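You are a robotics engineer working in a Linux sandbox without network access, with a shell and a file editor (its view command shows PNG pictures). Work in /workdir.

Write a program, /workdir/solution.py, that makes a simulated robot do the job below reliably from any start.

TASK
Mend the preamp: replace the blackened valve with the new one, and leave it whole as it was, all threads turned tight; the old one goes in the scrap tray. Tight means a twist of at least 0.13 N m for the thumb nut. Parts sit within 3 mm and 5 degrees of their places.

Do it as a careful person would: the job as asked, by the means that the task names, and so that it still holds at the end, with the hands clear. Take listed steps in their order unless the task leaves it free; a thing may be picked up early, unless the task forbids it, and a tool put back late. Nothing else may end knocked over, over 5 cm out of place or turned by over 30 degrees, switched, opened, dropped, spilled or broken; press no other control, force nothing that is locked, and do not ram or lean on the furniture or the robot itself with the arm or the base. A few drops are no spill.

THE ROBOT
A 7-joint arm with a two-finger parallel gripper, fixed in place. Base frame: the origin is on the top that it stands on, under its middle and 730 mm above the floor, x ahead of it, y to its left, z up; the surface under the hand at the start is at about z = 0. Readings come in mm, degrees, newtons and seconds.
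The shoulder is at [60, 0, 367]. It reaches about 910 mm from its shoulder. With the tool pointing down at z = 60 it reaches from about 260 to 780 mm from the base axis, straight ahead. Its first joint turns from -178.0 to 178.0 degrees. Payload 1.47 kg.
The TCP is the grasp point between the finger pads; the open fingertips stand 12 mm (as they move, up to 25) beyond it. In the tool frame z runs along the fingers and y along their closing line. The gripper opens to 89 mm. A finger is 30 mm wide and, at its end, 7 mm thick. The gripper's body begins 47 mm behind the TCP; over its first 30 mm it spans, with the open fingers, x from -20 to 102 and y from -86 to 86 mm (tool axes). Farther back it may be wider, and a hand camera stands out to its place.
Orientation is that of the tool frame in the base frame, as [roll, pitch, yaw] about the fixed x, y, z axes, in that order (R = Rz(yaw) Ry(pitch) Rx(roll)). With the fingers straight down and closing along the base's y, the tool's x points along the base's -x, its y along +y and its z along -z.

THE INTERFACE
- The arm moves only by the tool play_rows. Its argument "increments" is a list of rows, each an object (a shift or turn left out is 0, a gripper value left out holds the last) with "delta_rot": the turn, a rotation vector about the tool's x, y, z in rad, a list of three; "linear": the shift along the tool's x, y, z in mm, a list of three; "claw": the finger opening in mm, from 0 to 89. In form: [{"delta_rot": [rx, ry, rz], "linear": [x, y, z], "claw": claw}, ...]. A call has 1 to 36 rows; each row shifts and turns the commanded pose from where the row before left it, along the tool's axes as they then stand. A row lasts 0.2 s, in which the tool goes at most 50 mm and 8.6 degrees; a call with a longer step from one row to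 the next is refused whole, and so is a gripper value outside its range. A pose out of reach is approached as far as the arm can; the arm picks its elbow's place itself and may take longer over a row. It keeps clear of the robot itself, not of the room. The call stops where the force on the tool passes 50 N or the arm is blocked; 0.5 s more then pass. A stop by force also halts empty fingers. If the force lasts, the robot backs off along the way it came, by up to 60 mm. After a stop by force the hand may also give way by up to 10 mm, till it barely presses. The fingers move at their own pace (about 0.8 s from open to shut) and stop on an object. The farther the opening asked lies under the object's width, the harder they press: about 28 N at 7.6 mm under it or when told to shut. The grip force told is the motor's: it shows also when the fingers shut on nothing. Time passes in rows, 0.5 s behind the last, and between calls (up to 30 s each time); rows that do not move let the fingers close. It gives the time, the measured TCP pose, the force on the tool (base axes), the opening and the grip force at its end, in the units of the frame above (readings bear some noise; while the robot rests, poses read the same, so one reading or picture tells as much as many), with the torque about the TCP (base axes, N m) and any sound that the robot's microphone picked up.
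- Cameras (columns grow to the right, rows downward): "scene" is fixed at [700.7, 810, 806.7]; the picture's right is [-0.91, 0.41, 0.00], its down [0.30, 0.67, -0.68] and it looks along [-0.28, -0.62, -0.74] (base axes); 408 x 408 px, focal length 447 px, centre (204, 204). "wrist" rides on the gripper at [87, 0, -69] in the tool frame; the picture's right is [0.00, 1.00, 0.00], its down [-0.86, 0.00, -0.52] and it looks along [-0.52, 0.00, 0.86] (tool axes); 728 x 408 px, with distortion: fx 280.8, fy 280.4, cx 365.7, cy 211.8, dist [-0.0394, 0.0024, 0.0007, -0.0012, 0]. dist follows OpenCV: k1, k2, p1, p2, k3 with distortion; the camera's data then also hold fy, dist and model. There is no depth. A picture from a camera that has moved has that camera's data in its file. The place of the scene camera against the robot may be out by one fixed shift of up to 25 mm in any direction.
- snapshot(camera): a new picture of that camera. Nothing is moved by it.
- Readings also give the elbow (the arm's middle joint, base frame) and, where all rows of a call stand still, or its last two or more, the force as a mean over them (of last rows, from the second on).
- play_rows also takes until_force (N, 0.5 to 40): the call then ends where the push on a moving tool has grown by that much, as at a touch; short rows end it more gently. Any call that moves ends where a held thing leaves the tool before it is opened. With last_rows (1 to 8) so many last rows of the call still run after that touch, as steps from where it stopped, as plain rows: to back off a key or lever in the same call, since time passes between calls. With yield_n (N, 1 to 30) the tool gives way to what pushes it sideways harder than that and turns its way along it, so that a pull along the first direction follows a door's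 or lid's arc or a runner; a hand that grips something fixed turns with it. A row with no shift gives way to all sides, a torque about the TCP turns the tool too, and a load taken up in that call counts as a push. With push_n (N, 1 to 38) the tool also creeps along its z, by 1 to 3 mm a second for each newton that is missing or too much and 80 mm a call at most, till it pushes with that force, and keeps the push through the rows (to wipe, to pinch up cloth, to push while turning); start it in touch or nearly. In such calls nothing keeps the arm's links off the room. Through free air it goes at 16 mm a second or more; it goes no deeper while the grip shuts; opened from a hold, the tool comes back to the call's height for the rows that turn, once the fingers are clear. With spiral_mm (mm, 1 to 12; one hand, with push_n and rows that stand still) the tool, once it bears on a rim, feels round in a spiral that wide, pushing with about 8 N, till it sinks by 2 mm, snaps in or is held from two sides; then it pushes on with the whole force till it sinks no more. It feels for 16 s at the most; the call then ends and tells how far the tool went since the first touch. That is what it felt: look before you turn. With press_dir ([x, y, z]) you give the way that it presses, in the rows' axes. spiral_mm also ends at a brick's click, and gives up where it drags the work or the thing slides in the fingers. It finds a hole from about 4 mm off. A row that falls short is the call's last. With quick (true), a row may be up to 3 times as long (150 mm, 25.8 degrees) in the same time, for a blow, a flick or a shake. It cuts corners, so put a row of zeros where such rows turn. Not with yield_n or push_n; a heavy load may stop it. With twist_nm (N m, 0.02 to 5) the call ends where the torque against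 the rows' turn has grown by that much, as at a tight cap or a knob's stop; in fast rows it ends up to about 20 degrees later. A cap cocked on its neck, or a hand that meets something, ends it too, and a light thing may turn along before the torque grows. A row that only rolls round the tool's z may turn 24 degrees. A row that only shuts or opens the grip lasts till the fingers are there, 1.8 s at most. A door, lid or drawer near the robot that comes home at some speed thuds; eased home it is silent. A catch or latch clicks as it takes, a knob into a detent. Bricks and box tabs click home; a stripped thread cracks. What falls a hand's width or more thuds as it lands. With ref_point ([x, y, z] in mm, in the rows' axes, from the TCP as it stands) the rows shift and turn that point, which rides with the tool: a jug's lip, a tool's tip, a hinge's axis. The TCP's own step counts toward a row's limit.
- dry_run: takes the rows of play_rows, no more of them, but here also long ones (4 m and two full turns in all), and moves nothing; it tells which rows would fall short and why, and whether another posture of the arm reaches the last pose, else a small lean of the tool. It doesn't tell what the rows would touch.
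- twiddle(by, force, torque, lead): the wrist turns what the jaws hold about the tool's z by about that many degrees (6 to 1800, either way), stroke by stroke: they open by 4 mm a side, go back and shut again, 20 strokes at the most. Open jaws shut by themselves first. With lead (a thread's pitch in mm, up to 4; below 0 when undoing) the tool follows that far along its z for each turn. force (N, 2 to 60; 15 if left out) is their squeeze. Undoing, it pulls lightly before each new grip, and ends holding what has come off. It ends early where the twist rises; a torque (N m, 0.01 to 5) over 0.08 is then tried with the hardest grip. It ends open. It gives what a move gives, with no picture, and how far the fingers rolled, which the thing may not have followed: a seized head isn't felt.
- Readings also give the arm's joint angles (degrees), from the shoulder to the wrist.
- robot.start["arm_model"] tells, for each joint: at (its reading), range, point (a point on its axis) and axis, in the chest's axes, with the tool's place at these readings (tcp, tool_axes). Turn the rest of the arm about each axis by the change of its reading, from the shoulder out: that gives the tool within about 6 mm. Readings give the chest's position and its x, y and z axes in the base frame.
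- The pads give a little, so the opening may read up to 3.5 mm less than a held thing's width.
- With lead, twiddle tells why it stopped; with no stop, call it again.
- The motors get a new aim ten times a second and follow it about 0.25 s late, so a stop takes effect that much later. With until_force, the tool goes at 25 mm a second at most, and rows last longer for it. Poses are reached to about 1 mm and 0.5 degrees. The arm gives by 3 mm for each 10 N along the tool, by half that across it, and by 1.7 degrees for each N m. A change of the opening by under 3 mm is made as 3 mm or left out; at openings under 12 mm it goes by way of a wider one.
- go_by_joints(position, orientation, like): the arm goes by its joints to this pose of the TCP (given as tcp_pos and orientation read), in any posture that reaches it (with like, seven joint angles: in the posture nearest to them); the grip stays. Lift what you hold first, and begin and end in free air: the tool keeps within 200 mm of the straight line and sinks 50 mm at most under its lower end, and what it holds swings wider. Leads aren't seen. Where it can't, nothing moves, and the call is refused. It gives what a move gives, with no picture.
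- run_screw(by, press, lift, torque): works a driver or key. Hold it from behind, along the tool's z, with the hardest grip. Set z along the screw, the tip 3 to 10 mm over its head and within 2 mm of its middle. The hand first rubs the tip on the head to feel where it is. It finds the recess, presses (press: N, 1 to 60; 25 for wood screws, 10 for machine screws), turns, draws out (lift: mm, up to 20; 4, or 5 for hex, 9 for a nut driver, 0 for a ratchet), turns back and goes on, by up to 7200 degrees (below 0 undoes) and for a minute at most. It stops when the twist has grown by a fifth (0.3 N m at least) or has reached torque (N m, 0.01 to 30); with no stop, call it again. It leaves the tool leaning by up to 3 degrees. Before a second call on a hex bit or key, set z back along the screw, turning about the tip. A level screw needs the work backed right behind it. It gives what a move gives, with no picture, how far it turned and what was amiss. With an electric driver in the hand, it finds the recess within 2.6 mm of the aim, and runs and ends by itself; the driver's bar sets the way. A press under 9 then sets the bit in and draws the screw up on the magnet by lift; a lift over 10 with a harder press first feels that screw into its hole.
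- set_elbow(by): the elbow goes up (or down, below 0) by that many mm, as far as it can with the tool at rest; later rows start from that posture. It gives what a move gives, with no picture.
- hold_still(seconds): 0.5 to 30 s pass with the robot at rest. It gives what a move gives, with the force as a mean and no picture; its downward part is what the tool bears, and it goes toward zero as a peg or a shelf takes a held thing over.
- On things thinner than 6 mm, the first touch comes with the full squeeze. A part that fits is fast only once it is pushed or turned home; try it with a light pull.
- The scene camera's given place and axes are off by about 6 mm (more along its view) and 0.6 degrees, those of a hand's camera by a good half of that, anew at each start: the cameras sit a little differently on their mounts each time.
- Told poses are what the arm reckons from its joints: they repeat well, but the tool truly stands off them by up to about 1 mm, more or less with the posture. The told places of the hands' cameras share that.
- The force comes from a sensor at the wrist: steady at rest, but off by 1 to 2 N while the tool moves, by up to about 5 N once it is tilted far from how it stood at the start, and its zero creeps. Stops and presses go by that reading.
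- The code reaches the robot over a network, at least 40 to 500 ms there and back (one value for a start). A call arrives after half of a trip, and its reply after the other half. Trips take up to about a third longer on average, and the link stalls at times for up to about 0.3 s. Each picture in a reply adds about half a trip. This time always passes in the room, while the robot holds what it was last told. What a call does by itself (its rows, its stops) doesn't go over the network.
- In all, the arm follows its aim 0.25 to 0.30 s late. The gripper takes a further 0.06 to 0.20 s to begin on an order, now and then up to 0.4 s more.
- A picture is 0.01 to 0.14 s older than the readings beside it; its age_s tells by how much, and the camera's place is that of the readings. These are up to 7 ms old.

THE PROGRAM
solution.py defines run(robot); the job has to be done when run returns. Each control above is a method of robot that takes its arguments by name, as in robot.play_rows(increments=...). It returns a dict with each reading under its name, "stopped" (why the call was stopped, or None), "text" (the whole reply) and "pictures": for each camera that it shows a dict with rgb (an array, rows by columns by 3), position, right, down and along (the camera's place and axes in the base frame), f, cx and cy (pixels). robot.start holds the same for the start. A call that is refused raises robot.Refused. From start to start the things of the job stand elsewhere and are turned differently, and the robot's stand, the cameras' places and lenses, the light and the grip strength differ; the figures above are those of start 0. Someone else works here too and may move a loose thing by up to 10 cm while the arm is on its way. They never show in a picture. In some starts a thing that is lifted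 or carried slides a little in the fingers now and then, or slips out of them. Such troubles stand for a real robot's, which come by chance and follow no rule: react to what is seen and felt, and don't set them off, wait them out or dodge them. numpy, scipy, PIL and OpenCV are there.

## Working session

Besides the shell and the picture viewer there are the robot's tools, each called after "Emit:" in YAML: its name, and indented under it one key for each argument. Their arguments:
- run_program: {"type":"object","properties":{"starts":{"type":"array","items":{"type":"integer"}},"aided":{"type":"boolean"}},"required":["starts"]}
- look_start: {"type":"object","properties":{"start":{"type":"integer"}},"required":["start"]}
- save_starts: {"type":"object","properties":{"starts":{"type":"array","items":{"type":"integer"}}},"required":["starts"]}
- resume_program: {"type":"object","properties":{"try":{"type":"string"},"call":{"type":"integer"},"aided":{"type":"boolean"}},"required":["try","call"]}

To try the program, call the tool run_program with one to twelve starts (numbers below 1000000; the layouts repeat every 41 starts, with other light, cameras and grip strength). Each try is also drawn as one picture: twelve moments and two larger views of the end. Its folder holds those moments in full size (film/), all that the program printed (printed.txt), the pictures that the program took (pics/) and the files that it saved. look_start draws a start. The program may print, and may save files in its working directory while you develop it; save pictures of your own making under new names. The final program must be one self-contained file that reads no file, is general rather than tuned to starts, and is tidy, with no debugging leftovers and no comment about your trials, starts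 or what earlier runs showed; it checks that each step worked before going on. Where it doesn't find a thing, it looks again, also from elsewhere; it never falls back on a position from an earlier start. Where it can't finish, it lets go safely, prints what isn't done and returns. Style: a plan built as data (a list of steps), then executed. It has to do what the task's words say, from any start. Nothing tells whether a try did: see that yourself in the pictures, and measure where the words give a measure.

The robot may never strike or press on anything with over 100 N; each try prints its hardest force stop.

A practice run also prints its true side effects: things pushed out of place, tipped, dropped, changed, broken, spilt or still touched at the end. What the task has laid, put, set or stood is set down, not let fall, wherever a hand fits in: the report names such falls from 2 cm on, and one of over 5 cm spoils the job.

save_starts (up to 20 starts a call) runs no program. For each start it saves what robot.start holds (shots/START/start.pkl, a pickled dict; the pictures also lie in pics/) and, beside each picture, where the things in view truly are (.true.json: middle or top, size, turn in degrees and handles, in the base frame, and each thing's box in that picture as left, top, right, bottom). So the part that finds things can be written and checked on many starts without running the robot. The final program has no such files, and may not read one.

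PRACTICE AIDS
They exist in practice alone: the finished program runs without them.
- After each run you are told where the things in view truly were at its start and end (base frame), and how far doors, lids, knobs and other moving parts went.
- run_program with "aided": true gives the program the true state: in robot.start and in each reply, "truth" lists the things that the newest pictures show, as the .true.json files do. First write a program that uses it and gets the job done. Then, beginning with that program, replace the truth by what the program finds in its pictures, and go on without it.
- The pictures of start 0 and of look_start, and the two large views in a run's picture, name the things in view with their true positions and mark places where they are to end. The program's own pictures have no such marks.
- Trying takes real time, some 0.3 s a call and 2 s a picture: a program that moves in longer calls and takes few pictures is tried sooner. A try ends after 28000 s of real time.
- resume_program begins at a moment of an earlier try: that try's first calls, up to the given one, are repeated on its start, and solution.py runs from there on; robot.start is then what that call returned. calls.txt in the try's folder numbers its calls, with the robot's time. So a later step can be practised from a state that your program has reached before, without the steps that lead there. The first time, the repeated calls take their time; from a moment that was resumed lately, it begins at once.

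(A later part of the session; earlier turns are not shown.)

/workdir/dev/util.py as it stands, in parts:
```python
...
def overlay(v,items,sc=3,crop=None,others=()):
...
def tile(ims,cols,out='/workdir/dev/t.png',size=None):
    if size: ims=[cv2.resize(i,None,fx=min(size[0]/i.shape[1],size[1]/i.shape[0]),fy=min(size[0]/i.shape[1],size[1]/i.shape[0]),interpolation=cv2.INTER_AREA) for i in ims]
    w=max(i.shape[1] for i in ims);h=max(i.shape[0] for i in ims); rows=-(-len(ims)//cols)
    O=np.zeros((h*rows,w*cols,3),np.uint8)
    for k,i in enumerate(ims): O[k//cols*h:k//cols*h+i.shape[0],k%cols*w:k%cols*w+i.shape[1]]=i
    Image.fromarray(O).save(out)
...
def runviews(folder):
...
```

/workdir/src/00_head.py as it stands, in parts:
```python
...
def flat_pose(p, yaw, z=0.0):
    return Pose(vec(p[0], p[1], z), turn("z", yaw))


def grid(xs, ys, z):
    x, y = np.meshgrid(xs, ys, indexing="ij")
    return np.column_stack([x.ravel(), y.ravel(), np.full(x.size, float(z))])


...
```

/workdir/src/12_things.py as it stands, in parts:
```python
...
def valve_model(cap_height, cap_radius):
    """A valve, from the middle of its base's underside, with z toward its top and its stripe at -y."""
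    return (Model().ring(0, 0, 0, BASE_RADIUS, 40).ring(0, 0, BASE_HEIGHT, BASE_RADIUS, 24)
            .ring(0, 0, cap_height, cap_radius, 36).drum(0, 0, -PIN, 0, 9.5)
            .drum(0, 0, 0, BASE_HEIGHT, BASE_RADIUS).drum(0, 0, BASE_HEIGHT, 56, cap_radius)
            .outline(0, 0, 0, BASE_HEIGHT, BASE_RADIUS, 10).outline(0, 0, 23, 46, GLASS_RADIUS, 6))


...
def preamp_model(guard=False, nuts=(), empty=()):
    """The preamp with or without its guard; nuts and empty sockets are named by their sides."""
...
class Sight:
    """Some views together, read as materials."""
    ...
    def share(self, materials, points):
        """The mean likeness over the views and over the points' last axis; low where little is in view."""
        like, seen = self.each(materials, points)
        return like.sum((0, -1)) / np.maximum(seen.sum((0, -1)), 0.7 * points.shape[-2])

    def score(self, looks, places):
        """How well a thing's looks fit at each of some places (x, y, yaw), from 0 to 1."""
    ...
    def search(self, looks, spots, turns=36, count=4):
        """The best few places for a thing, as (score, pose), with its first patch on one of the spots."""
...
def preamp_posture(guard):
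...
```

```bash
cd /workdir && dev/st 038; for s in 4 13 6 9; do echo "-- $s"; sed -n '/== fit the new/,/== put the guard/p' runs/038_start$s/trace.txt | grep 'touch<line_up\|<sink\|press<\|stripe\|FAILED\|grasp' | grep -v settle | sed -e 's/, /,/g' -e 's/  */ /g' -e 's/stopped in row \([0-9]*\): the force on the tool changed[^|]*/touch@\1/' -e "s/{'until_force': \([0-9.]*\)}/uf\1/" -e 's/touch<touch<//' -e "s/'push_n'/p/" -e "s/,'yield_n': 2//" -e 's/gap [0-9.]*//' -e 's/<fit_new_valve//' -e 's/q7 [-0-9]*//'| grep -v '^#[0-9]* [0-9.]* press \[' | cut -c1-130 | head -50; done
```

```text
start4 | pop | l102.2 s101.1 snap pop s102.3 s106.1 F l101.9 s100.8 snap | l133.1 s121.1 | l142.3 s137.7 tw40 tw1! | l142.8 s138.1 tw1! | |
start6 | pop | F l102.4 s101.0 snap | l133.4 s121.3 | l137.6 s142.2 s141.1 s137.7 tw40 tw1! | l141.9 s141.3 s137.4 tw20! | |
start9 | pop | l101.5 s100.5 snap | l132.7 s120.6 | l142.4 s137.5 tw10! | l141.9 s137.4 tw7! | |
start10 | pop | F F F l102.1 s101.4 s102.4 s101.7 s101.6 s101.7 s100.5 snap | l132.7 s120.7 | l142.3 s141.7 s137.6 tw21! | l142.2 s137.7 tw1! | |
start11 | thud F
start12 | pop | l102.4 s100.6 snap | l136.2 s124.2 | l142.4 s140.9 s137.6 tw40 tw1! | l146.2 s145.7 s144.9 s145.7 s144.3 tw27! | |
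start13 | pop | l107.2 s106.9 s107.1 s106.0 s106.0 s106.9 s106.8 s105.7 s100.1 snap | thud F F l132.5 s120.5 | l142.6 s137.5 tw27! | l142.4 s137.7 tw27! | |
start14 | pop | l102.2 s99.8 snap | l132.3 s120.3 | l141.9 s137.1 tw10! | l141.8 s141.3 s140.6 s140.8 s139.1 s136.5 tw10! | |
start15 | F F
start16 | F F F
start17 | pop | F l102.7 s101.8 snap | l132.9 s120.8 | l141.6 s141.0 s136.9 tw21! | l142.3 s137.4 tw2! | |
start18 | pop | l102.3 s102.3 s100.9 snap | l132.3 s120.2 | l142.5 s137.8 tw40 tw1! | l142.8 s138.2 tw1! | |
-- 4
 grasp [17.5 0.1 51.39] [179.83 37.37 -0.2 ] vs home
#247 445.40 travel<find_stripe [511.2,372.8,179.5] az -45.30  F [-0.1,-0.6,-0.7] Mz 0.00  
#248 448.20 swing<travel<find_stripe [480.0,404.8,179.7] az 43.80  F [-0.1,0.4,-0.3] Mz 0.04  
 stripe None None [-136.0,-21.0]
#252 454.80 travel<find_stripe [480.2,404.8,179.9] az 43.80  F [-0.2,0.6,0.0] Mz 0.03  
#253 457.20 swing<travel<find_stripe [480.8,404.2,179.9] az 119.00  F [-0.3,0.3,-0.1] Mz 0.02  
 stripe None None [-136.0,-21.0]
#257 463.70 travel<find_stripe [481.0,404.3,180.2] az 118.90  F [-0.3,0.4,-0.1] Mz 0.03  
#258 466.10 swing<travel<find_stripe [482.3,403.6,179.5] az -166.10  F [-0.3,0.4,-0.2] Mz 0.02  
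 stripe None None [-136.0,-21.0]
#262 472.70 travel<find_stripe [482.2,404.2,180.0] az -166.20  F [-0.1,0.3,-0.1] Mz 0.03  
#263 479.40 swing<travel<find_stripe [482.3,404.6,179.8] az -91.00  F [-0.3,0.3,-0.3] Mz 0.02  
 stripe 22.70 -22.40 [-136.0,-21.0]
 grasp [-0.02 0.07 53.18] [179.94 -0.05 -50.1 ] vs home
 stripe -0.58 -22.98 [-136.0,-21.0]
 grasp [-0.04 0.02 53. ] [179.91 -0.08 -50.1 ] vs home
#285 517.60 line_up uf3.0 [603.3,142.0,102.2] az 173.60  F [0.0,0.5,0.7] Mz 0.02  STOP touch@8
 grasp [-0.01 0.01 53.01] [179.85 -0.14 -50.11] vs home [-1.5 -2.39 12. ]
#290 522.70 sink uf4 [603.1,139.6,101.1] az 173.50  F [0.0,0.6,0.3] Mz 0.03  STOP touch@5
#291 524.50 press {p: 15} [604.3,138.9,96.4] az 173.10  F [-1.0,0.0,9.4] Mz -0.13  
#293 527.10 press {p: 20} [606.1,138.8,93.8] az 173.20  F [-0.9,-0.9,17.5] Mz -0.03  
#295 529.80 press {p: 24} [606.2,139.2,90.7] az 173.50  F [-3.7,-0.8,23.4] Mz 0.00  
#297 532.50 press {p: 28} [604.1,139.0,89.7] az 173.50  F [-1.0,0.1,24.4] Mz 0.04  
#299 535.20 press {p: 30} [604.1,139.0,89.4] az 173.70  F [1.9,1.0,25.9] Mz 0.00  
 grasp [-7.8 0.25 60.69] [179.84 -0.15 -50.11] vs home
#307 546.40 sink uf4 [594.5,140.1,102.3] az 173.30  F [0.0,0.5,0.7] Mz 0.02  STOP touch@6
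#308 548.10 press {p: 15} [596.8,140.3,101.9] az 173.40  F [-1.5,-0.4,14.1] Mz 0.06  
#310 550.80 press {p: 20} [598.8,140.4,101.3] az 173.40  F [-0.8,-0.4,19.2] Mz 0.06  
#312 553.40 press {p: 24} [597.5,140.1,101.2] az 173.80  F [-1.2,0.1,22.3] Mz -0.03  
#314 556.00 press {p: 28} [597.0,140.1,101.2] az 173.80  F [-1.0,0.4,27.9] Mz 0.03  
#316 558.70 press {p: 30} [594.0,139.4,101.0] az 173.80  F [-0.5,0.1,27.9] Mz 0.03  
 grasp [-11.65 -0.22 67.07] [179.94 -0.03 -50.11] vs home
#324 568.20 sink uf4 [589.9,140.4,106.1] az 173.80  F [0.0,0.6,-0.1] Mz 0.03  
#325 569.90 press {p: 15} [594.0,141.1,101.0] az 173.70  F [-1.0,-0.3,15.2] Mz 0.05  
#327 572.50 press {p: 20} [593.2,140.9,100.9] az 173.80  F [0.2,0.0,18.4] Mz 0.06  
#329 575.10 press {p: 24} [592.7,140.9,101.0] az 173.70  F [-0.2,0.1,21.1] Mz 0.07  
#331 577.80 press {p: 28} [590.9,140.6,101.0] az 173.60  F [-0.7,0.9,25.9] Mz 0.06  
#333 580.40 press {p: 30} [588.0,139.6,100.9] az 173.50  F [-0.1,0.3,27.4] Mz 0.06  
 grasp [-4.25 0.36 57.02] [179.83 -0.18 -50.1 ] vs home
 FAILED the new valve doesn't go home
#362 626.80 swing<travel<find_stripe [376.0,284.7,179.6] az 41.90  F [-0.3,0.6,0.2] Mz 0.02  
 stripe None None [-137.0,59.0]
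#366 633.20 travel<find_stripe [375.8,284.7,179.6] az 41.80  F [-0.6,0.3,0.3] Mz 0.02  
#367 635.60 swing<travel<find_stripe [376.6,285.2,180.2] az 116.90  F [-0.3,0.5,0.5] Mz 0.03  
 stripe None None [-137.0,59.0]
#371 643.30 travel<find_stripe [376.2,284.8,179.9] az 116.90  F [0.0,0.3,0.4] Mz 0.03  
#372 645.70 swing<travel<find_stripe [377.7,284.9,180.2] az -167.90  F [-0.4,0.6,0.6] Mz 0.02  
 stripe None None [-137.0,59.0]
#376 651.90 travel<find_stripe [377.2,284.7,179.5] az -168.00  F [-0.5,0.6,0.4] Mz 0.03  
#377 658.30 swing<travel<find_stripe [378.1,286.0,180.5] az -92.70  F [-0.3,0.8,0.6] Mz 0.03  
-- 13
 grasp [16.97 0.13 50.45] [-179.76 36.2 0.39] vs home
#248 440.60 travel<find_stripe [659.2,-148.3,180.1] az 45.40  F [0.0,-0.2,-0.1] Mz -0.01  
#249 442.40 swing<travel<find_stripe [645.1,-179.7,179.6] az -17.10  F [-0.1,-0.2,0.2] Mz -0.01  
 stripe -9.37 35.76 [120.0,36.0]
#253 448.80 travel<find_stripe [646.0,-179.6,180.6] az -17.00  F [0.0,-0.1,0.2] Mz 0.00  
#254 450.40 swing<travel<find_stripe [647.2,-178.7,180.0] az -54.10  F [-0.3,-0.1,0.1] Mz -0.01  
 stripe -9.38 35.75 [120.0,36.0]
 grasp [ 0.23 0.37 58.62] [-179.87 -0.17 -130.05] vs home
 stripe 4.20 39.95 [120.0,39.0]
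 grasp [-0.52 0.49 60.69] [-179.82 -0.22 -130.05] vs home
#276 484.50 line_up uf3.0 [570.4,-234.6,107.2] az -10.40  F [-0.3,-0.1,0.8] Mz 0.01  STOP touch@8
 grasp [-0.13 0.01 58.81] [-179.85 -0.2 -130.05] vs home [-2.12 0.54 12. ]
#281 489.30 sink uf4 [570.2,-232.8,106.9] az -10.40  F [-0.3,-0.1,0.5] Mz 0.00  STOP touch@5
 grasp [-0. -0.14 58.51] [-179.88 -0.16 -130.05] vs home [-0.42 -0.38 12. ]
#286 494.30 sink uf4 [570.4,-232.5,107.1] az -10.40  F [-0.4,0.1,0.4] Mz 0.02  STOP touch@5
 grasp [ 0.3 0. 58.21] [-179.88 -0.17 -130.05] vs home [ 0.31 -0.3 12. ]
#291 499.20 sink uf4 [569.5,-231.8,106.0] az -10.50  F [-0.5,0.3,0.3] Mz 0.00  STOP touch@5
#292 500.60 sink uf8 [569.6,-232.0,106.0] az -10.60  F [-0.3,0.0,0.1] Mz -0.01  STOP touch@4
#297 505.10 sink uf4 [570.8,-232.5,106.9] az -10.60  F [-0.3,-0.1,0.6] Mz 0.00  STOP touch@4
 grasp [ 2.32 0.75 57.82] [-179.84 -0.22 -130.05] vs home [-1.4 -1.8 11.99]
#303 510.80 sink uf4 [568.3,-230.8,106.8] az -10.60  F [0.1,0.0,-0.1] Mz -0.01  STOP touch@4
 grasp [ 0.99 0.79 58.63] [-179.79 -0.27 -130.05] vs home [ 1.42 0.67 12. ]
#308 515.60 sink uf4 [568.6,-231.5,105.7] az -10.60  F [0.1,-0.4,0.7] Mz -0.01  STOP touch@5
#309 517.30 press {p: 15} [571.0,-232.6,104.9] az -11.00  F [-2.5,0.2,13.6] Mz -0.11  
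#311 519.80 press {p: 20} [572.5,-233.2,104.2] az -11.20  F [0.2,-0.6,18.4] Mz -0.14  
#313 522.40 press {p: 24} [574.0,-234.1,100.9] az -11.40  F [0.1,0.1,20.4] Mz -0.39  
#315 524.90 press {p: 28} [575.0,-234.5,100.3] az -11.70  F [0.0,-0.5,26.2] Mz -0.25  
#317 527.50 press {p: 30} [574.6,-234.5,99.2] az -11.60  F [-0.7,-0.4,29.0] Mz -0.06  
 grasp [ 1.79 0.17 52.69] [-179.82 -0.24 -130.05] vs home
#325 535.90 sink uf4 [567.5,-231.2,100.1] az -10.70  F [0.3,-2.5,0.7] Mz -0.19  STOP touch@3
#326 537.60 press {p: 15} [567.9,-231.8,100.2] az -10.50  F [-1.4,-2.0,12.4] Mz -0.24  
#328 540.10 press {p: 20} [568.7,-232.2,99.4] az -10.40  F [-1.0,-0.4,18.8] Mz -0.26  
#330 542.60 press {p: 24} [568.2,-232.6,94.4] az -10.70  F [2.9,-2.4,15.4] Mz -0.16  heard: snap
-- 6
 FAILED the robot refused: it found no way there; nothing moved
 grasp [18.05 -0.01 49.32] [-179.87 37.49 0.17] vs home
#246 439.90 travel<find_stripe [40.4,521.1,179.1] az 75.10  F [-0.2,0.6,0.3] Mz -0.01  
#247 442.80 swing<travel<find_stripe [30.2,480.2,180.1] az 93.40  F [0.1,0.2,0.2] Mz 0.01  
 stripe None None [-96.0,66.0]
#251 449.50 travel<find_stripe [29.4,480.1,180.4] az 93.40  F [0.0,-0.1,0.6] Mz 0.00  
#252 451.90 swing<travel<find_stripe [28.0,476.1,180.7] az 168.90  F [0.2,0.0,0.3] Mz 0.02  
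 stripe None None [-96.0,66.0]
#256 458.30 travel<find_stripe [28.5,475.3,180.3] az 168.70  F [0.2,0.1,0.1] Mz 0.02  
#257 460.60 swing<travel<find_stripe [29.9,476.8,180.3] az -116.30  F [0.2,0.3,0.3] Mz 0.02  
 stripe None None [-96.0,66.0]
#261 467.10 travel<find_stripe [29.6,475.7,179.7] az -116.40  F [0.0,0.1,-0.1] Mz 0.02  
#262 473.60 swing<travel<find_stripe [28.2,477.3,179.8] az -41.30  F [0.5,-0.1,0.4] Mz 0.01  
 stripe -8.23 66.76 [-96.0,66.0]
 grasp [ 1.22 0.09 52.47] [ 179.9 -0.03 -129.76] vs home
 stripe 1.40 68.16 [-96.0,66.0]
 grasp [ 0.61 0.09 53.63] [ 179.86 0.01 -129.76] vs home
#284 510.60 line_up uf3.0 [157.6,572.4,102.4] az 134.20  F [0.2,-0.1,0.9] Mz 0.01  STOP touch@7
 grasp [ 0.38 0.21 53.96] [ 179.88 -0.01 -129.76] vs home [-1.93 1.35 12. ]
#289 515.60 sink uf4 [156.4,570.9,101.0] az 134.20  F [0.1,-1.1,1.2] Mz 0.02  STOP touch@5
#290 517.30 press {p: 15} [156.0,571.3,95.3] az 134.40  F [-1.1,-4.1,11.8] Mz 0.05  
#292 520.00 press {p: 20} [156.2,571.3,90.6] az 134.50  F [0.1,0.6,12.5] Mz 0.02  heard: snap
-- 9
 grasp [18.02 -0.01 48.91] [-179.97 37.62 -0.22] vs home
#226 378.00 travel<find_stripe [486.2,247.2,179.8] az -60.60  F [0.1,0.2,-0.5] Mz 0.00  
#227 379.80 swing<travel<find_stripe [464.6,285.3,180.3] az 35.20  F [0.3,-0.2,-0.3] Mz 0.00  
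 stripe None None [-90.0,-69.0]
#231 385.70 travel<find_stripe [464.2,284.2,179.9] az 35.00  F [0.4,-0.2,-0.5] Mz 0.00  
#232 388.00 swing<travel<find_stripe [464.5,284.4,179.8] az 110.10  F [0.3,-0.2,-0.3] Mz 0.00  
 stripe None None [-90.0,-69.0]
#236 394.10 travel<find_stripe [464.0,284.3,180.0] az 110.00  F [0.1,-0.4,-0.2] Mz 0.00  
#237 396.40 swing<travel<find_stripe [464.8,283.9,180.0] az -174.70  F [0.1,-0.1,-0.3] Mz 0.00  
 stripe -7.77 -67.85 [-90.0,-69.0]
 grasp [ 0.83 -0.17 51.79] [ 179.93 0.07 -130.15] vs home
 stripe 0.25 -67.60 [-90.0,-69.0]
 grasp [ 0.74 -0.23 51.92] [ 179.91 0.09 -130.15] vs home
#259 427.30 line_up uf3.0 [588.6,333.0,101.5] az 140.00  F [0.2,0.2,0.2] Mz 0.01  STOP touch@7
 grasp [-0.27 -0.24 53.1 ] [ 179.89 0.09 -130.15] vs home [-1.26 2.83 12. ]
#264 431.80 sink uf4 [586.0,331.4,100.5] az 140.00  F [0.4,-0.2,-0.2] Mz 0.00  STOP touch@5
#265 433.40 press {p: 15} [587.1,331.8,96.0] az 140.50  F [-0.1,-0.8,10.0] Mz 0.17  
#267 435.90 press {p: 20} [587.2,332.1,94.3] az 140.40  F [-1.2,-1.2,17.3] Mz 0.22  
#269 438.30 press {p: 24} [587.4,331.6,89.4] az 140.20  F [-3.9,-3.9,23.2] Mz 0.15  heard: snap
```

```bash
cd /workdir && W=170 dev/ctx 038 15 'FAILED' 7 1; echo; W=170 dev/ctx 038 11 'FAILED' 4 1; echo; grep -v search runs/038_start16/trace.txt | head -42 | cut -c1-130 | grep -v '^#' | head -24
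```

```text
#71 115.60 settle<roll_to<unscrew [590.2,422.4,137.6] az -111.40 q7 138 F [0.2,0.2,0.2] Mz 0.00 gap 34.60 
#72 116.80 grip<shut_on<unscrew [590.2,422.5,137.6] az -111.40 q7 138 F [0.0,0.4,0.1] Mz 0.01 gap 19.20 
#73 120.10 roll<unscrew<remove_nut [590.3,422.2,137.6] az -171.20 q7 -137 F [-0.2,0.5,0.3] Mz -0.01 gap 19.20 
#74 121.70 unscrew<remove_nut [590.3,422.0,141.7] az -171.40 q7 -137 F [0.2,0.6,-0.3] Mz -0.01 gap 19.20 
 hold [ 0. -0. 27.5] [180. 0. 0.]
#75 122.80 unscrew<remove_nut [590.2,422.0,145.8] az -171.40 q7 -137 F [0.1,0.4,-0.2] Mz -0.01 gap 19.20 
#76 124.20 unscrew<remove_nut [590.6,422.4,168.0] az -171.40 q7 -138 F [-0.1,0.3,0.6] Mz -0.01 gap 0.00 STOP stopped in row 3: the held thing left the tool 
 FAILED the arm was stopped on its way: stopped in row 3: the held thing left the tool
 FAILED the left thumb nut slipped out of the jaws

#134 229.20 unscrew<remove_nut [424.6,280.7,167.6] az -172.50 q7 -142 F [0.2,-0.1,-0.5] Mz 0.01 gap 19.90 
#135 230.50 travel<put_aside<remove_nut [424.5,280.4,179.9] az -172.50 q7 -143 F [0.3,-0.2,-0.6] Mz 0.01 gap 19.90 
#136 232.10 swing<travel<put_aside [344.7,270.0,179.7] az -165.20 q7 -151 F [0.3,-0.1,-0.3] Mz 0.02 gap 19.90 
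#137 234.90 touch<touch<travel uf10 [345.4,269.7,124.8] az -165.30 q7 -151 F [0.2,-0.1,0.0] Mz 0.01 gap 0.00 STOP stopped in row 12: the held thing left the tool heard: t
 FAILED the right thumb nut slipped out of the jaws
#138 236.20 grip<get_clear<recover [344.9,269.9,124.7] az -165.20 q7 -151 F [0.3,-0.1,-0.3] Mz 0.01 gap 30.00 

== find the things on the bench 0
   seen preamp True [632.   156.13   0.  ] -148.50 err [-6.6  0.8] true z 58.0 yaw -148.0 tilt 0
   seen scrap tray True [604.  376.5   0. ] -177.00 err [-3.   1.5] true z 4.0 yaw 3.0 tilt None
   seen new valve True [415.07 269.25  15.  ] -18.50 err [-7.2  2.3] true z 15.0 yaw 53.0 tilt 92
== calibrate the hand camera 2
   seen preamp True [659.5  162.26   0.  ] -149.00 err [20.8  6.8] true z 58.0 yaw -148.0 tilt 0
   fit 514 match 0.26 moved [-1.02  3.51 -0.  ] [ 0.   -0.    0.69]
   fit 514 match 0.24 moved [-0.34  1.99  0.  ] [-0.   -0.    0.21]
   fit 514 match 0.25 moved [-0.11  2.34  0.  ] [-0.   -0.    1.64]
   fit 514 match 0.22 moved [-1.79  2.49  0.  ] [-0.   -0.    0.57]
   fit 514 match 0.43 moved [0.2  0.76 0.  ] [ 0.   -0.    0.53]
   fit 514 match 0.28 moved [-1.01  2.57 -0.  ] [ 0.   -0.    0.44]
   fit 514 match 0.30 moved [-3.02  1.45  0.  ] [ 0.   -0.    0.36]
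   fit 514 match 0.20 moved [-1.89  2.82 -0.  ] [0.  0.  0.4]
   fit 514 match 0.20 moved [-0.1   1.87  0.  ] [-0.   -0.   -1.27]
   fit 514 match 0.40 moved [0.15 0.74 0.  ] [ 0.   -0.   -3.38]
   fit 514 match 0.32 moved [-0.05  0.26 -0.  ] [-0.   -0.    4.08]
   fit 514 match 0.21 moved [-0.08  1.91  0.  ] [-0.   0.  -0.1]
   fit 514 match 0.22 moved [-0.14  2.08  0.  ] [-0.   -0.    1.22]
   fit 514 match 0.20 moved [-2.29  1.1   0.  ] [-0.   -0.   -0.59]
   fit 514 match 0.20 moved [-2.61  1.    0.  ] [-0.   -0.    1.69]
   fit 514 match 0.22 moved [-1.96  1.9  -0.  ] [-0.    0.    1.19]
   fit 514 match 0.33 moved [1.18 0.94 0.  ] [-0.    0.    0.59]
```

```bash
cd /workdir && for f in $(grep -l 'slipped out' runs/0[23]*/trace.txt); do echo "== $f"; grep -v 'search\|fit \|best(\|seen\|look' $f | grep -m1 -B6 'slipped out' | grep '^#\|hold' | sed -e 's/, /,/g' -e 's/  */ /g' -e "s/{'until_force': \([0-9.]*\)}//" -e 's/ az .*gap/ gap/' -e 's/STOP stopped in//' -e 's/the held thing left the tool/LEFT/' | cut -c1-110; done; cat > dev/stripes <<'EOF'
#!/usr/bin/env python3
import re,glob,sys
for f in sorted(glob.glob('/workdir/runs/03[4-9]*/trace.txt')+glob.glob('/workdir/runs/0[4-9]*/trace.txt')):
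    L=[l for l in open(f) if l.startswith('   stripe') and 'None' not in l]
    o=[]
    for l in L[-2:]:
        m=re.match(r'\s+stripe (\S+) (\S+) \[(.*)\]',l); e=float(m[2]); T=[float(x) for x in m[3].split(',') if x]
        if T: o.append(round(min([(e-t+180)%360-180 for t in T],key=abs),1))
    if o: print(f.split('/')[3],o,end='; ')
EOF
chmod +x dev/stripes; dev/stripes
```

```text
== runs/021_start0/trace.txt
#53 114.40 touch<unscrew<remove_nut  [568.9,453.2,143.6] q7 -137 F [0.1,-0.1,-0.3] Mz 0.00 gap 18.90 
 hold [ 0. 0. 27.5] [180. 0. 0.]
#54 115.80 unscrew<remove_nut [569.0,452.9,166.1] q7 -138 F [0.1,0.2,-0.8] Mz 0.01 gap 18.90 
#55 117.30 travel<park<put_aside [569.8,453.1,179.5] q7 -138 F [-0.1,-0.2,-0.1] Mz 0.00 gap 18.90 
#56 121.90 swing<travel<park [599.6,224.2,179.5] q7 57 F [0.0,-0.1,0.3] Mz 0.01 gap 0.00 STOP LEFT; the comman
== runs/025_start0/trace.txt
#56 116.20 touch<unscrew<remove_nut  [569.3,452.9,148.9] gap 18.90 
 hold [-0. 0. 27.5] [180. 0. 0.]
#57 117.50 unscrew<remove_nut [569.6,453.0,170.9] gap 18.90 
#58 118.90 travel<park<put_aside [569.2,452.7,183.6] gap 18.90 
#59 124.00 swing<travel<park [599.8,210.2,179.4] gap 0.00 STOP LEFT; the commanded pose is now the measured on
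== runs/026_start0/trace.txt
 hold [ 0. 0. 27.5] [180. 0. 0.]
#58 122.20 unscrew<remove_nut [570.0,452.3,171.2] gap 18.90 
#59 123.70 travel<park<put_aside [569.6,453.0,183.4] gap 18.90 
#60 128.70 swing<travel<park [599.6,210.2,179.8] gap 18.90 
#61 133.80 touch<touch<travel  [600.1,209.8,72.5] gap 18.90 
#63 136.90 touch<touch<set_down  [601.0,210.1,38.0] gap 0.00  row 8: LEFT; the commanded pose is now the measu
== runs/030_start5/trace.txt
 hold [-0. -0. 27.5] [180. 0. 0.]
#119 226.80 unscrew<remove_nut [545.2,301.7,148.3] gap 20.00 
#120 228.10 unscrew<remove_nut [544.4,302.0,170.7] gap 20.00 
#121 229.50 travel<park<put_aside [545.2,301.6,183.4] gap 20.00 
#122 233.80 swing<travel<park [515.3,244.2,173.9] gap 0.00 STOP LEFT; the commanded pose is now the measured o
== runs/030_start7/trace.txt
 hold [ 0. -0. 27.5] [180. 0. 0.]
#107 202.20 unscrew<remove_nut [314.0,26.2,148.9] gap 19.20 
#108 203.40 unscrew<remove_nut [313.6,26.0,171.3] gap 19.20 
#109 204.70 travel<park<put_aside [313.9,25.8,183.9] gap 19.20 
#110 206.40 swing<travel<park [554.7,60.5,179.4] gap 19.20 
#111 211.10 touch<touch<travel  [554.6,60.1,76.4] gap 0.00  row 22: LEFT; the commanded pose is now the measur
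== runs/034_start7/trace.txt
 hold [-0.1 0. 15.34] [-180. 0.13 -179.99]
#297 510.90 pick_up<fetch<fit_guard [630.0,149.7,35.2] gap 44.00 
#298 512.50 pick_up<fetch<fit_guard [629.6,150.0,69.9] gap 44.00 
#299 513.70 travel<line_up<fit_guard [629.6,150.2,178.5] gap 43.50 
#300 514.40 swing<travel<line_up [630.1,150.5,180.0] gap 9.70 STOP LEFT; the commanded pose is now the measure
== runs/035_start3/trace.txt
#432 819.50 grip<shut_on<close_on [464.3,448.6,27.0] gap 19.60 
 hold [ 0.23 0. 27.19] [179.95 0.09 -30. ]
#433 820.90 pick_up<fetch<fit_nut [464.1,448.8,37.7] gap 19.60 
#434 822.10 pick_up<fetch<fit_nut [464.3,449.3,73.2] gap 19.60 
#435 823.90 travel<line_up<fit_nut [464.0,448.8,180.5] gap 0.00  row 3: LEFT; the commanded pose is now the me
== runs/038_start10/trace.txt
#207 360.10 touch<touch<come_down  [268.8,751.8,34.5] gap 43.30 
#208 361.90 grip<shut_on<close_on [269.3,752.1,35.2] gap 28.80 
 hold [-44.64 -0. -3.11] [13.77 54.77 16.7 ]
#209 363.10 pick_up<seize<fetch [269.8,752.2,44.3] gap 28.40 
#210 364.20 pick_up<seize<fetch [280.1,728.2,71.7] gap 0.00  row 1: LEFT; the commanded pose is now the measur
== runs/038_start11/trace.txt
 hold [-0. 0. 27.5] [180. 0. 0.]
#133 228.00 unscrew<remove_nut [424.5,280.7,146.1] gap 19.90 
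#134 229.20 unscrew<remove_nut [424.6,280.7,167.6] gap 19.90 
#135 230.50 travel<put_aside<remove_nut [424.5,280.4,179.9] gap 19.90 
#136 232.10 swing<travel<put_aside [344.7,270.0,179.7] gap 19.90 
#137 234.90 touch<touch<travel  [345.4,269.7,124.8] gap 0.00  row 12: LEFT; the commanded pose is now the meas
== runs/038_start13/trace.txt
#343 564.90 grip<shut_on<close_on [480.3,-30.3,25.5] gap 43.90 
 hold [ 0.05 0. 15.26] [180. -0.06 0.12]
#344 566.10 pick_up<fetch<fit_guard [480.2,-30.3,36.0] gap 43.90 
#345 567.00 pick_up<fetch<fit_guard [479.7,-30.2,70.0] gap 43.90 
#346 568.60 travel<line_up<fit_guard [479.9,-30.6,180.1] gap 32.40  row 3: LEFT; the commanded pose is now the
== runs/038_start15/trace.txt
#73 120.10 roll<unscrew<remove_nut [590.3,422.2,137.6] gap 19.20 
#74 121.70 unscrew<remove_nut [590.3,422.0,141.7] gap 19.20 
 hold [ 0. -0. 27.5] [180. 0. 0.]
#75 122.80 unscrew<remove_nut [590.2,422.0,145.8] gap 19.20 
#76 124.20 unscrew<remove_nut [590.6,422.4,168.0] gap 0.00  row 3: LEFT; the commanded pose is now the measure
034_start0 [-0.0, 1.8]; 034_start1 [-1.1, -1.2]; 034_start2 [-0.0, -3.9]; 034_start3 [0.0, 3.1]; 034_start7 [-1.1, 1.9]; 035_start0 [-0.4, 0.7]; 035_start2 [-0.2, 1.1]; 035_start3 [-2.0, -1.4]; 035_start5 [0.3, 1.5]; 035_start7 [-0.1, 2.0]; 035_start8 [0.4, -1.8]; 038_start10 [-1.4, 2.6]; 038_start12 [0.2, -1.4]; 038_start13 [-0.2, 0.9]; 038_start14 [0.0, 1.1]; 038_start17 [-0.5, -2.8]; 038_start18 [1.1, 2.1]; 038_start4 [-1.1, 1.8]; 038_start6 [0.8, 2.2]; 038_start9 [1.2, 1.4]; 
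```

```bash
cd /workdir && cat > dev/q6.py <<'EOF'
exec(open('/workdir/dev/util.py').read())
V=runviews('/workdir/runs/038_start16'); ns=sorted(V); vs=[V[k] for k in ns[3:7]]
m=preamp_model(True,(-1,1)); T=flat_pose((639,156),-148)
ims=[overlay(v,[(m,T)],sc=1) for v in vs]
for v in vs: v.mount[:]=0
wood=vs[0].r['wood']; print(wood)
around=np.arange(-150,151,6); sp=grid(around,around,0)+(632,156,0)
for sel in ([0],[1],[2],[3],[0,3],[0,1,2,3]):
    S=Sight([vs[i] for i in sel],wood); P=preamp_posture(True)
    print(sel,[(round(s,2),p.p[:2],round(p.yaw)) for s,p in S.search(P.looks,sp)[:2]],'at truth',S.score(P.looks,np.array([[639,156,-148.]])),[round(float(S.share(mm,T(pts)[None])[0]),2) for mm,w,pts in P.looks])
tile(ims,2)
EOF
python dev/q6.py
```

```text
[ 0.16 -0.24  4.96]
[0] [(0.9, array([639.  , 148.13]), -148), (0.76, array([661.  , 162.63]), -151)] at truth [0.71] [0.65, 0.0, 0.52, 0.67, 0.09, 0.68]
[1] [(0.81, array([636.5 , 154.13]), -147), (0.67, array([615.  , 141.63]), -146)] at truth [0.74] [0.8, 0.0, 0.43, 0.96, 0.09, 0.66]
[2] [(0.87, array([639.  , 161.13]), -150), (0.7, array([618.5 , 149.13]), -147)] at truth [0.71] [0.86, 0.0, 0.93, 0.17, 0.0, 0.53]
[3] [(0.79, array([659.  , 162.13]), -150), (0.72, array([632.  , 147.13]), -150)] at truth [0.71] [0.98, 0.0, 0.98, 0.0, 0.11, 0.94]
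[0, 3] [(0.87, array([642.  , 152.63]), -148), (0.78, array([658.5 , 162.13]), -150)] at truth [0.77] [0.81, 0.0, 0.75, 0.34, 0.1, 0.81]
[0, 1, 2, 3] [(0.78, array([639.  , 155.13]), -148), (0.66, array([623.65, 143.13]), -147)] at truth [0.77] [0.82, 0.0, 0.72, 0.45, 0.07, 0.71]
```

View /workdir/dev/t.png

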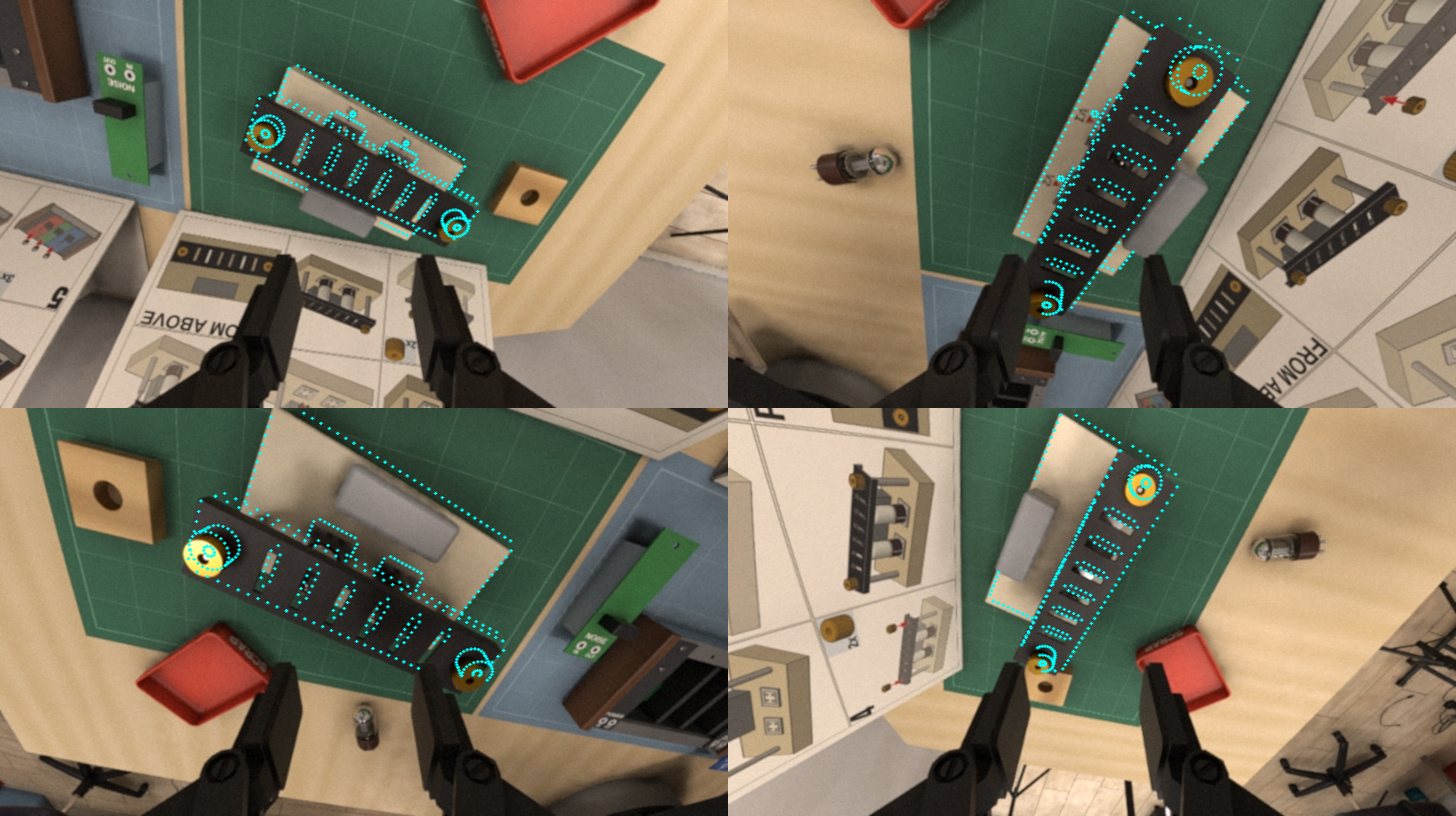

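```bash
cd /workdir && grep -n 'snap\|pop' runs/038_start4/trace.txt | cut -c1-200; sed -n '/^class Model/,/^def hand_model/p' src/10_fit.py | sed -n '50,130p'; sed -n '/^# Slack\|^ON_BENCH\|^def find_edges/,$p' src/10_fit.py
```

```text
202:#181 326.80 touch<lift_out<pull_old_valve {'until_force': 30} [602.7, 138.9, 112.5] az 63.90 q7 -49 F [-0.1, 0.2, -0.7] Mz 0.01 gap 27.80  heard: pop
375:#296 530.70 press<fit_new_valve  [604.2, 139.3, 90.2] az 173.50 q7 -157 F [2.8, 1.7, 8.2] Mz 0.03 gap 27.80  heard: snap
384:#304 541.50 settle<sink<fit_new_valve  [586.8, 137.4, 104.3] az 173.30 q7 -156 F [0.0, 0.5, -0.2] Mz 0.03 gap 27.80  heard: pop
564:#416 720.80 press<fit_new_valve {'push_n': 28, 'yield_n': 2} [590.3, 136.3, 89.8] az 92.70 q7 -77 F [-4.5, -0.5, 26.9] Mz -0.15 gap 27.80  heard: snap
        for mine, theirs in ((self.drums, other.drums), (self.sides, other.sides)):
            mine += [(a + x, b + y, z0 + z, z1 + z, *rest) for a, b, z0, z1, *rest in theirs]
        return self

    def edges(self, eye):
        """The edge points and their tangents as seen from a place in the model's frame."""
        points, tangents = [self.points], [self.tangents]
        for x, y, z0, z1, radius, count in self.sides:
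            to_eye = eye[:2] - (x, y)
            distance = np.linalg.norm(to_eye)
            if distance < 1.5 * radius:
                continue
            heights = np.linspace(z0, z1, count + 2)[1:-1]
            for sign in (-1, 1):
                angle = np.arctan2(to_eye[1], to_eye[0]) + sign * np.arccos(radius / distance)
                foot = vec(x + radius * np.cos(angle), y + radius * np.sin(angle), 0)
                points.append(foot + heights[:, None] * UP)
                tangents.append(np.tile(UP, (count, 1)))
        return np.vstack(points), np.vstack(tangents)

    def hides(self, eye, points, grow=-0.3):
        """Which of the points lie behind the model's solids, all in the model's frame."""
        ray = points - eye
        ray[np.abs(ray) < 1e-9] = 1e-9
        end = 1 - 0.5 / np.linalg.norm(ray, axis=1)
        hidden = np.zeros(len(points), bool)
        for low, high in self.boxes:
            a, b = (low - grow - eye) / ray, (high + grow - eye) / ray
            enter, leave = np.minimum(a, b).max(1), np.maximum(a, b).min(1)
            hidden |= np.maximum(enter, 0) < np.minimum(leave, end)
        flat = (ray[:, :2] ** 2).sum(1)
        for x, y, z0, z1, radius in self.drums:
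            off = eye[:2] - (x, y)
            middle = -(ray[:, :2] @ off) / flat
            half = np.sqrt(np.maximum(middle ** 2 - (off @ off - (radius + grow) ** 2) / flat, 0))
            a, b = (z0 - grow - eye[2]) / ray[:, 2], (z1 + grow - eye[2]) / ray[:, 2]
            enter = np.maximum(middle - half, np.minimum(a, b))
            leave = np.minimum(middle + half, np.maximum(a, b))
            hidden |= np.maximum(enter, 0) < np.minimum(leave, end)
        return hidden

    def distance(self, points):
        """How far each point, in the model's frame, lies from the nearest solid."""
        gaps = [np.linalg.norm(np.maximum(np.maximum(low - points, points - high), 0), axis=-1)
                for low, high in self.boxes]
        for x, y, z0, z1, radius in self.drums:
            across = np.hypot(points[..., 0] - x, points[..., 1] - y) - radius
            along = np.maximum(z0 - points[..., 2], points[..., 2] - z1)
            gaps.append(np.hypot(np.maximum(across, 0), np.maximum(along, 0)))
        return np.min(gaps, 0)

    def skin(self, pitch):
        """Points over the solids, to feel for obstacles with."""
        def spread(low, high):
            return np.linspace(low, high, int(np.ceil((high - low) / pitch)) + 1)

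        points = []
        for low, high in self.boxes:
            lattice = np.array(list(product(*map(spread, low, high))))
            points.append(lattice[((lattice == low) | (lattice == high)).any(1)])
        for x, y, z0, z1, radius in self.drums:
            points += [circle(radius, z, max(int(2 * np.pi * radius / pitch), 8)) + (x, y, 0) for z in spread(z0, z1)]
        return np.vstack(points)

    @cached_property
    def rims(self):
        """Points along the upper edges of the solids."""
        outline = Model()
        for low, high in self.boxes:
            outline.oblong(low[0], high[0], low[1], high[1], high[2], 10)
        for x, y, _, z, radius in self.drums:
            outline.ring(x, y, z, radius, 8)
        return outline.points

    @cached_property
    def middle(self):
        skin = self.skin(20)
        return (skin.min(0) + skin.max(0)) / 2


def hand_model(gap):
def find_edges(view, uv, normals, span):
    """The offset along each normal to the likeliest edge within a span, and its strength."""
    steps = np.arange(-span - 1.5, span + 1.6, 0.5)
    tangents = normals[:, ::-1] * (1, -1)
    lines = uv[:, None] + steps[:, None] * normals[:, None]
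    profile = sum(view.sample(view.tone, lines + side * tangents[:, None]) for side in (-0.8, 0, 0.8)) / 3
    slope = np.linalg.norm(profile[:, 2:] - profile[:, :-2], axis=2)
    before, middle, after = slope[:, :-2], slope[:, 1:-1], slope[:, 2:]
    offsets = steps[2:-2]
    score = np.where((middle >= before) & (middle > after), np.sqrt(middle), 0)
    score = score * np.exp(-0.5 * (offsets / (0.8 * span)) ** 2)
    at = np.arange(len(uv)), score.argmax(1)
    bend = np.minimum(before[at] - 2 * middle[at] + after[at], -1e-6)
    offset = offsets[at[1]] + np.clip(0.25 * (before[at] - after[at]) / bend, -0.25, 0.25)
    return offset, np.where(score[at] > 0, middle[at], 0)


def edge_rows(view, model, pose, span):
    """A model's visible edge points: their offsets in pixels, weights and derivatives.

    The derivatives are by the model's pose and by the camera's mount, each in its own axes.
    """
    camera = view.camera
    eye = pose.local(camera.p)
    points, tangents = model.edges(eye)
    world = pose(points)
    keep = view.shows(world, margin=span + 2, owner=model) & ~model.hides(eye, points)
    points, tangents, seen = points[keep], tangents[keep], camera.local(world[keep])
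    if not len(points):
        return np.zeros(0), np.zeros(0), np.zeros((0, 12))
    to_camera = camera.R.T @ pose.R
    uv = view.pixels(seen)
    slopes = np.stack([view.pixels(seen + 0.01 * axis) - uv for axis in np.eye(3)], -1) / 0.01
    along = unit(np.einsum("nij,nj->ni", slopes, tangents @ to_camera.T))
    normals = along[:, ::-1] * (1, -1)
    offset, strength = find_edges(view, uv, normals, span)
    by_camera = np.einsum("ni,nij->nj", normals, slopes)
    by_model = by_camera @ to_camera
    rows = np.hstack([by_model, np.cross(points, by_model), -by_camera, -np.cross(seen, by_camera)])
    return offset, np.clip((strength - 0.15) / 0.6, 0, 1), rows


FREE = 1e4
ON_BENCH = vec(FREE, FREE, 1e-3, 1e-5, 1e-5, FREE)
NEAR_BENCH = vec(FREE, FREE, 1.0, 0.002, 0.002, FREE)
ROUND_ON_BENCH = vec(FREE, FREE, 0.3, 1e-5, 1e-5, 1e-5)
AT_HOME = vec(0.4, 0.4, 5, 1e-5, 1e-5, 1e-5)
IN_JAWS = vec(3, 0.7, 2, 0.003, 0.04, 0.008)
MOUNT_SLACK = vec(4, 4, 4, 0.008, 0.008, 0.008)
POSE_SLACK = vec(0.25, 0.25, 0.25, 0.0006, 0.0006, 0.0006)


def fit(views, model, pose, slack=ON_BENCH, spans=(5, 4, 3, 2, 2, 1.5), axes=None, calibrate=False):
    """Move a model till its edges lie on those of the views.

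    slack says how far the pose may stray from the guess, along and about some axes (by default its own).
    With calibrate, the views' shared mount is fitted as well.
    Returns the pose and the share of the model's edge points that found an edge.
    """
    guess, mount, match = pose, views[0].mount, 0.0
    count = 12 if calibrate else 6
    spread = np.eye(12)
    if axes is not None:
        spread[:3, :3] = spread[3:6, 3:6] = guess.R.T @ axes
    prior = (spread * np.r_[slack, MOUNT_SLACK] ** -2.0 @ spread.T)[:count, :count]
    for span in spans:
        strayed = np.r_[guess.R.T @ (pose.p - guess.p), turn_between(guess.R, pose.R), mount]
        normal, pull = prior, -prior @ strayed[:count]
        found = []
        for view in views:
            offset, weight, rows = edge_rows(view, model, pose, span)
            found.append((np.abs(offset) < 1.0) & (weight > 0.1))
            weight = weight / (1 + (offset / (0.35 * span)) ** 2) / (0.4 * span) ** 2
            block, wish = rows.T @ (rows * weight[:, None]), rows.T @ (weight * offset)
            if len(views) > 1:
                # Each view's own pose is a little off, which limits what it can tell.
                lost = block[:, 6:] @ np.linalg.inv(block[6:, 6:] + np.diag(POSE_SLACK ** -2.0))
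                block, wish = block - lost @ block[6:], wish - lost @ wish[6:]
            normal, pull = normal + block[:count, :count], pull + wish[:count]
        step = np.linalg.solve(normal, pull)
        pose = pose.nudged(step[:6])
        if calibrate:
            mount += step[6:]
        found = np.concatenate(found)
        match = found.sum() / max(len(found), 12)
    return pose, match


def best_fit(views, model, guesses, slack, axes=None):
    """The fit that matches best from some guesses, of which the likeliest come first."""
    best = guesses[0], 0.0
    for guess in guesses:
        best = max(best, fit(views, model, guess, slack, axes=axes), key=lambda entry: entry[1])
        if best[1] > 0.85:
            break
    return best
```

```bash
cd /workdir && grep -n -B3 'grasp \[ *-7.8\|grasp \[-11.6' runs/038_start4/trace.txt | cut -c1-120; cat > dev/q6.py <<'EOF'
exec(open('/workdir/dev/util.py').read())
V=runviews('/workdir/runs/038_start4'); m=valve_model(46,12)
ks=[k for k in V if 280<k<325]; print(ks)
ims=[overlay(V[k],[(m,V[k].tool@V[k].grasp)],sc=3,crop=(290,150,440,330)) for k in ks[:4]]
tile(ims,4)
EOF
python dev/q6.py
```

```text
380-#301 538.20 fit_new_valve  [591.0, 137.4, 91.2] az 173.50 q7 -156 F [5.5, 2.3, -13.9] Mz 0.09 gap 27.80  
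381-#303 look
382-   best(25) 100 match 0.76 moved [ 7.5  -0.71 -7.93] [-0.01  0.01 -0.  ]
383:   grasp [-7.8   0.25 60.69] [179.84  -0.15 -50.11] vs home
--
398-#318 561.70 fit_new_valve  [586.0, 137.5, 107.6] az 173.80 q7 -155 F [-0.2, 0.6, -0.4] Mz 0.04 gap 27.80  
399-#320 look
400-   best(25) 100 match 0.75 moved [ 3.55 -0.99 -6.5 ] [ 0.1  -0.12 -0.  ]
401:   grasp [-11.65  -0.22  67.07] [179.94  -0.03 -50.11] vs home
[283, 287, 303, 320]
```

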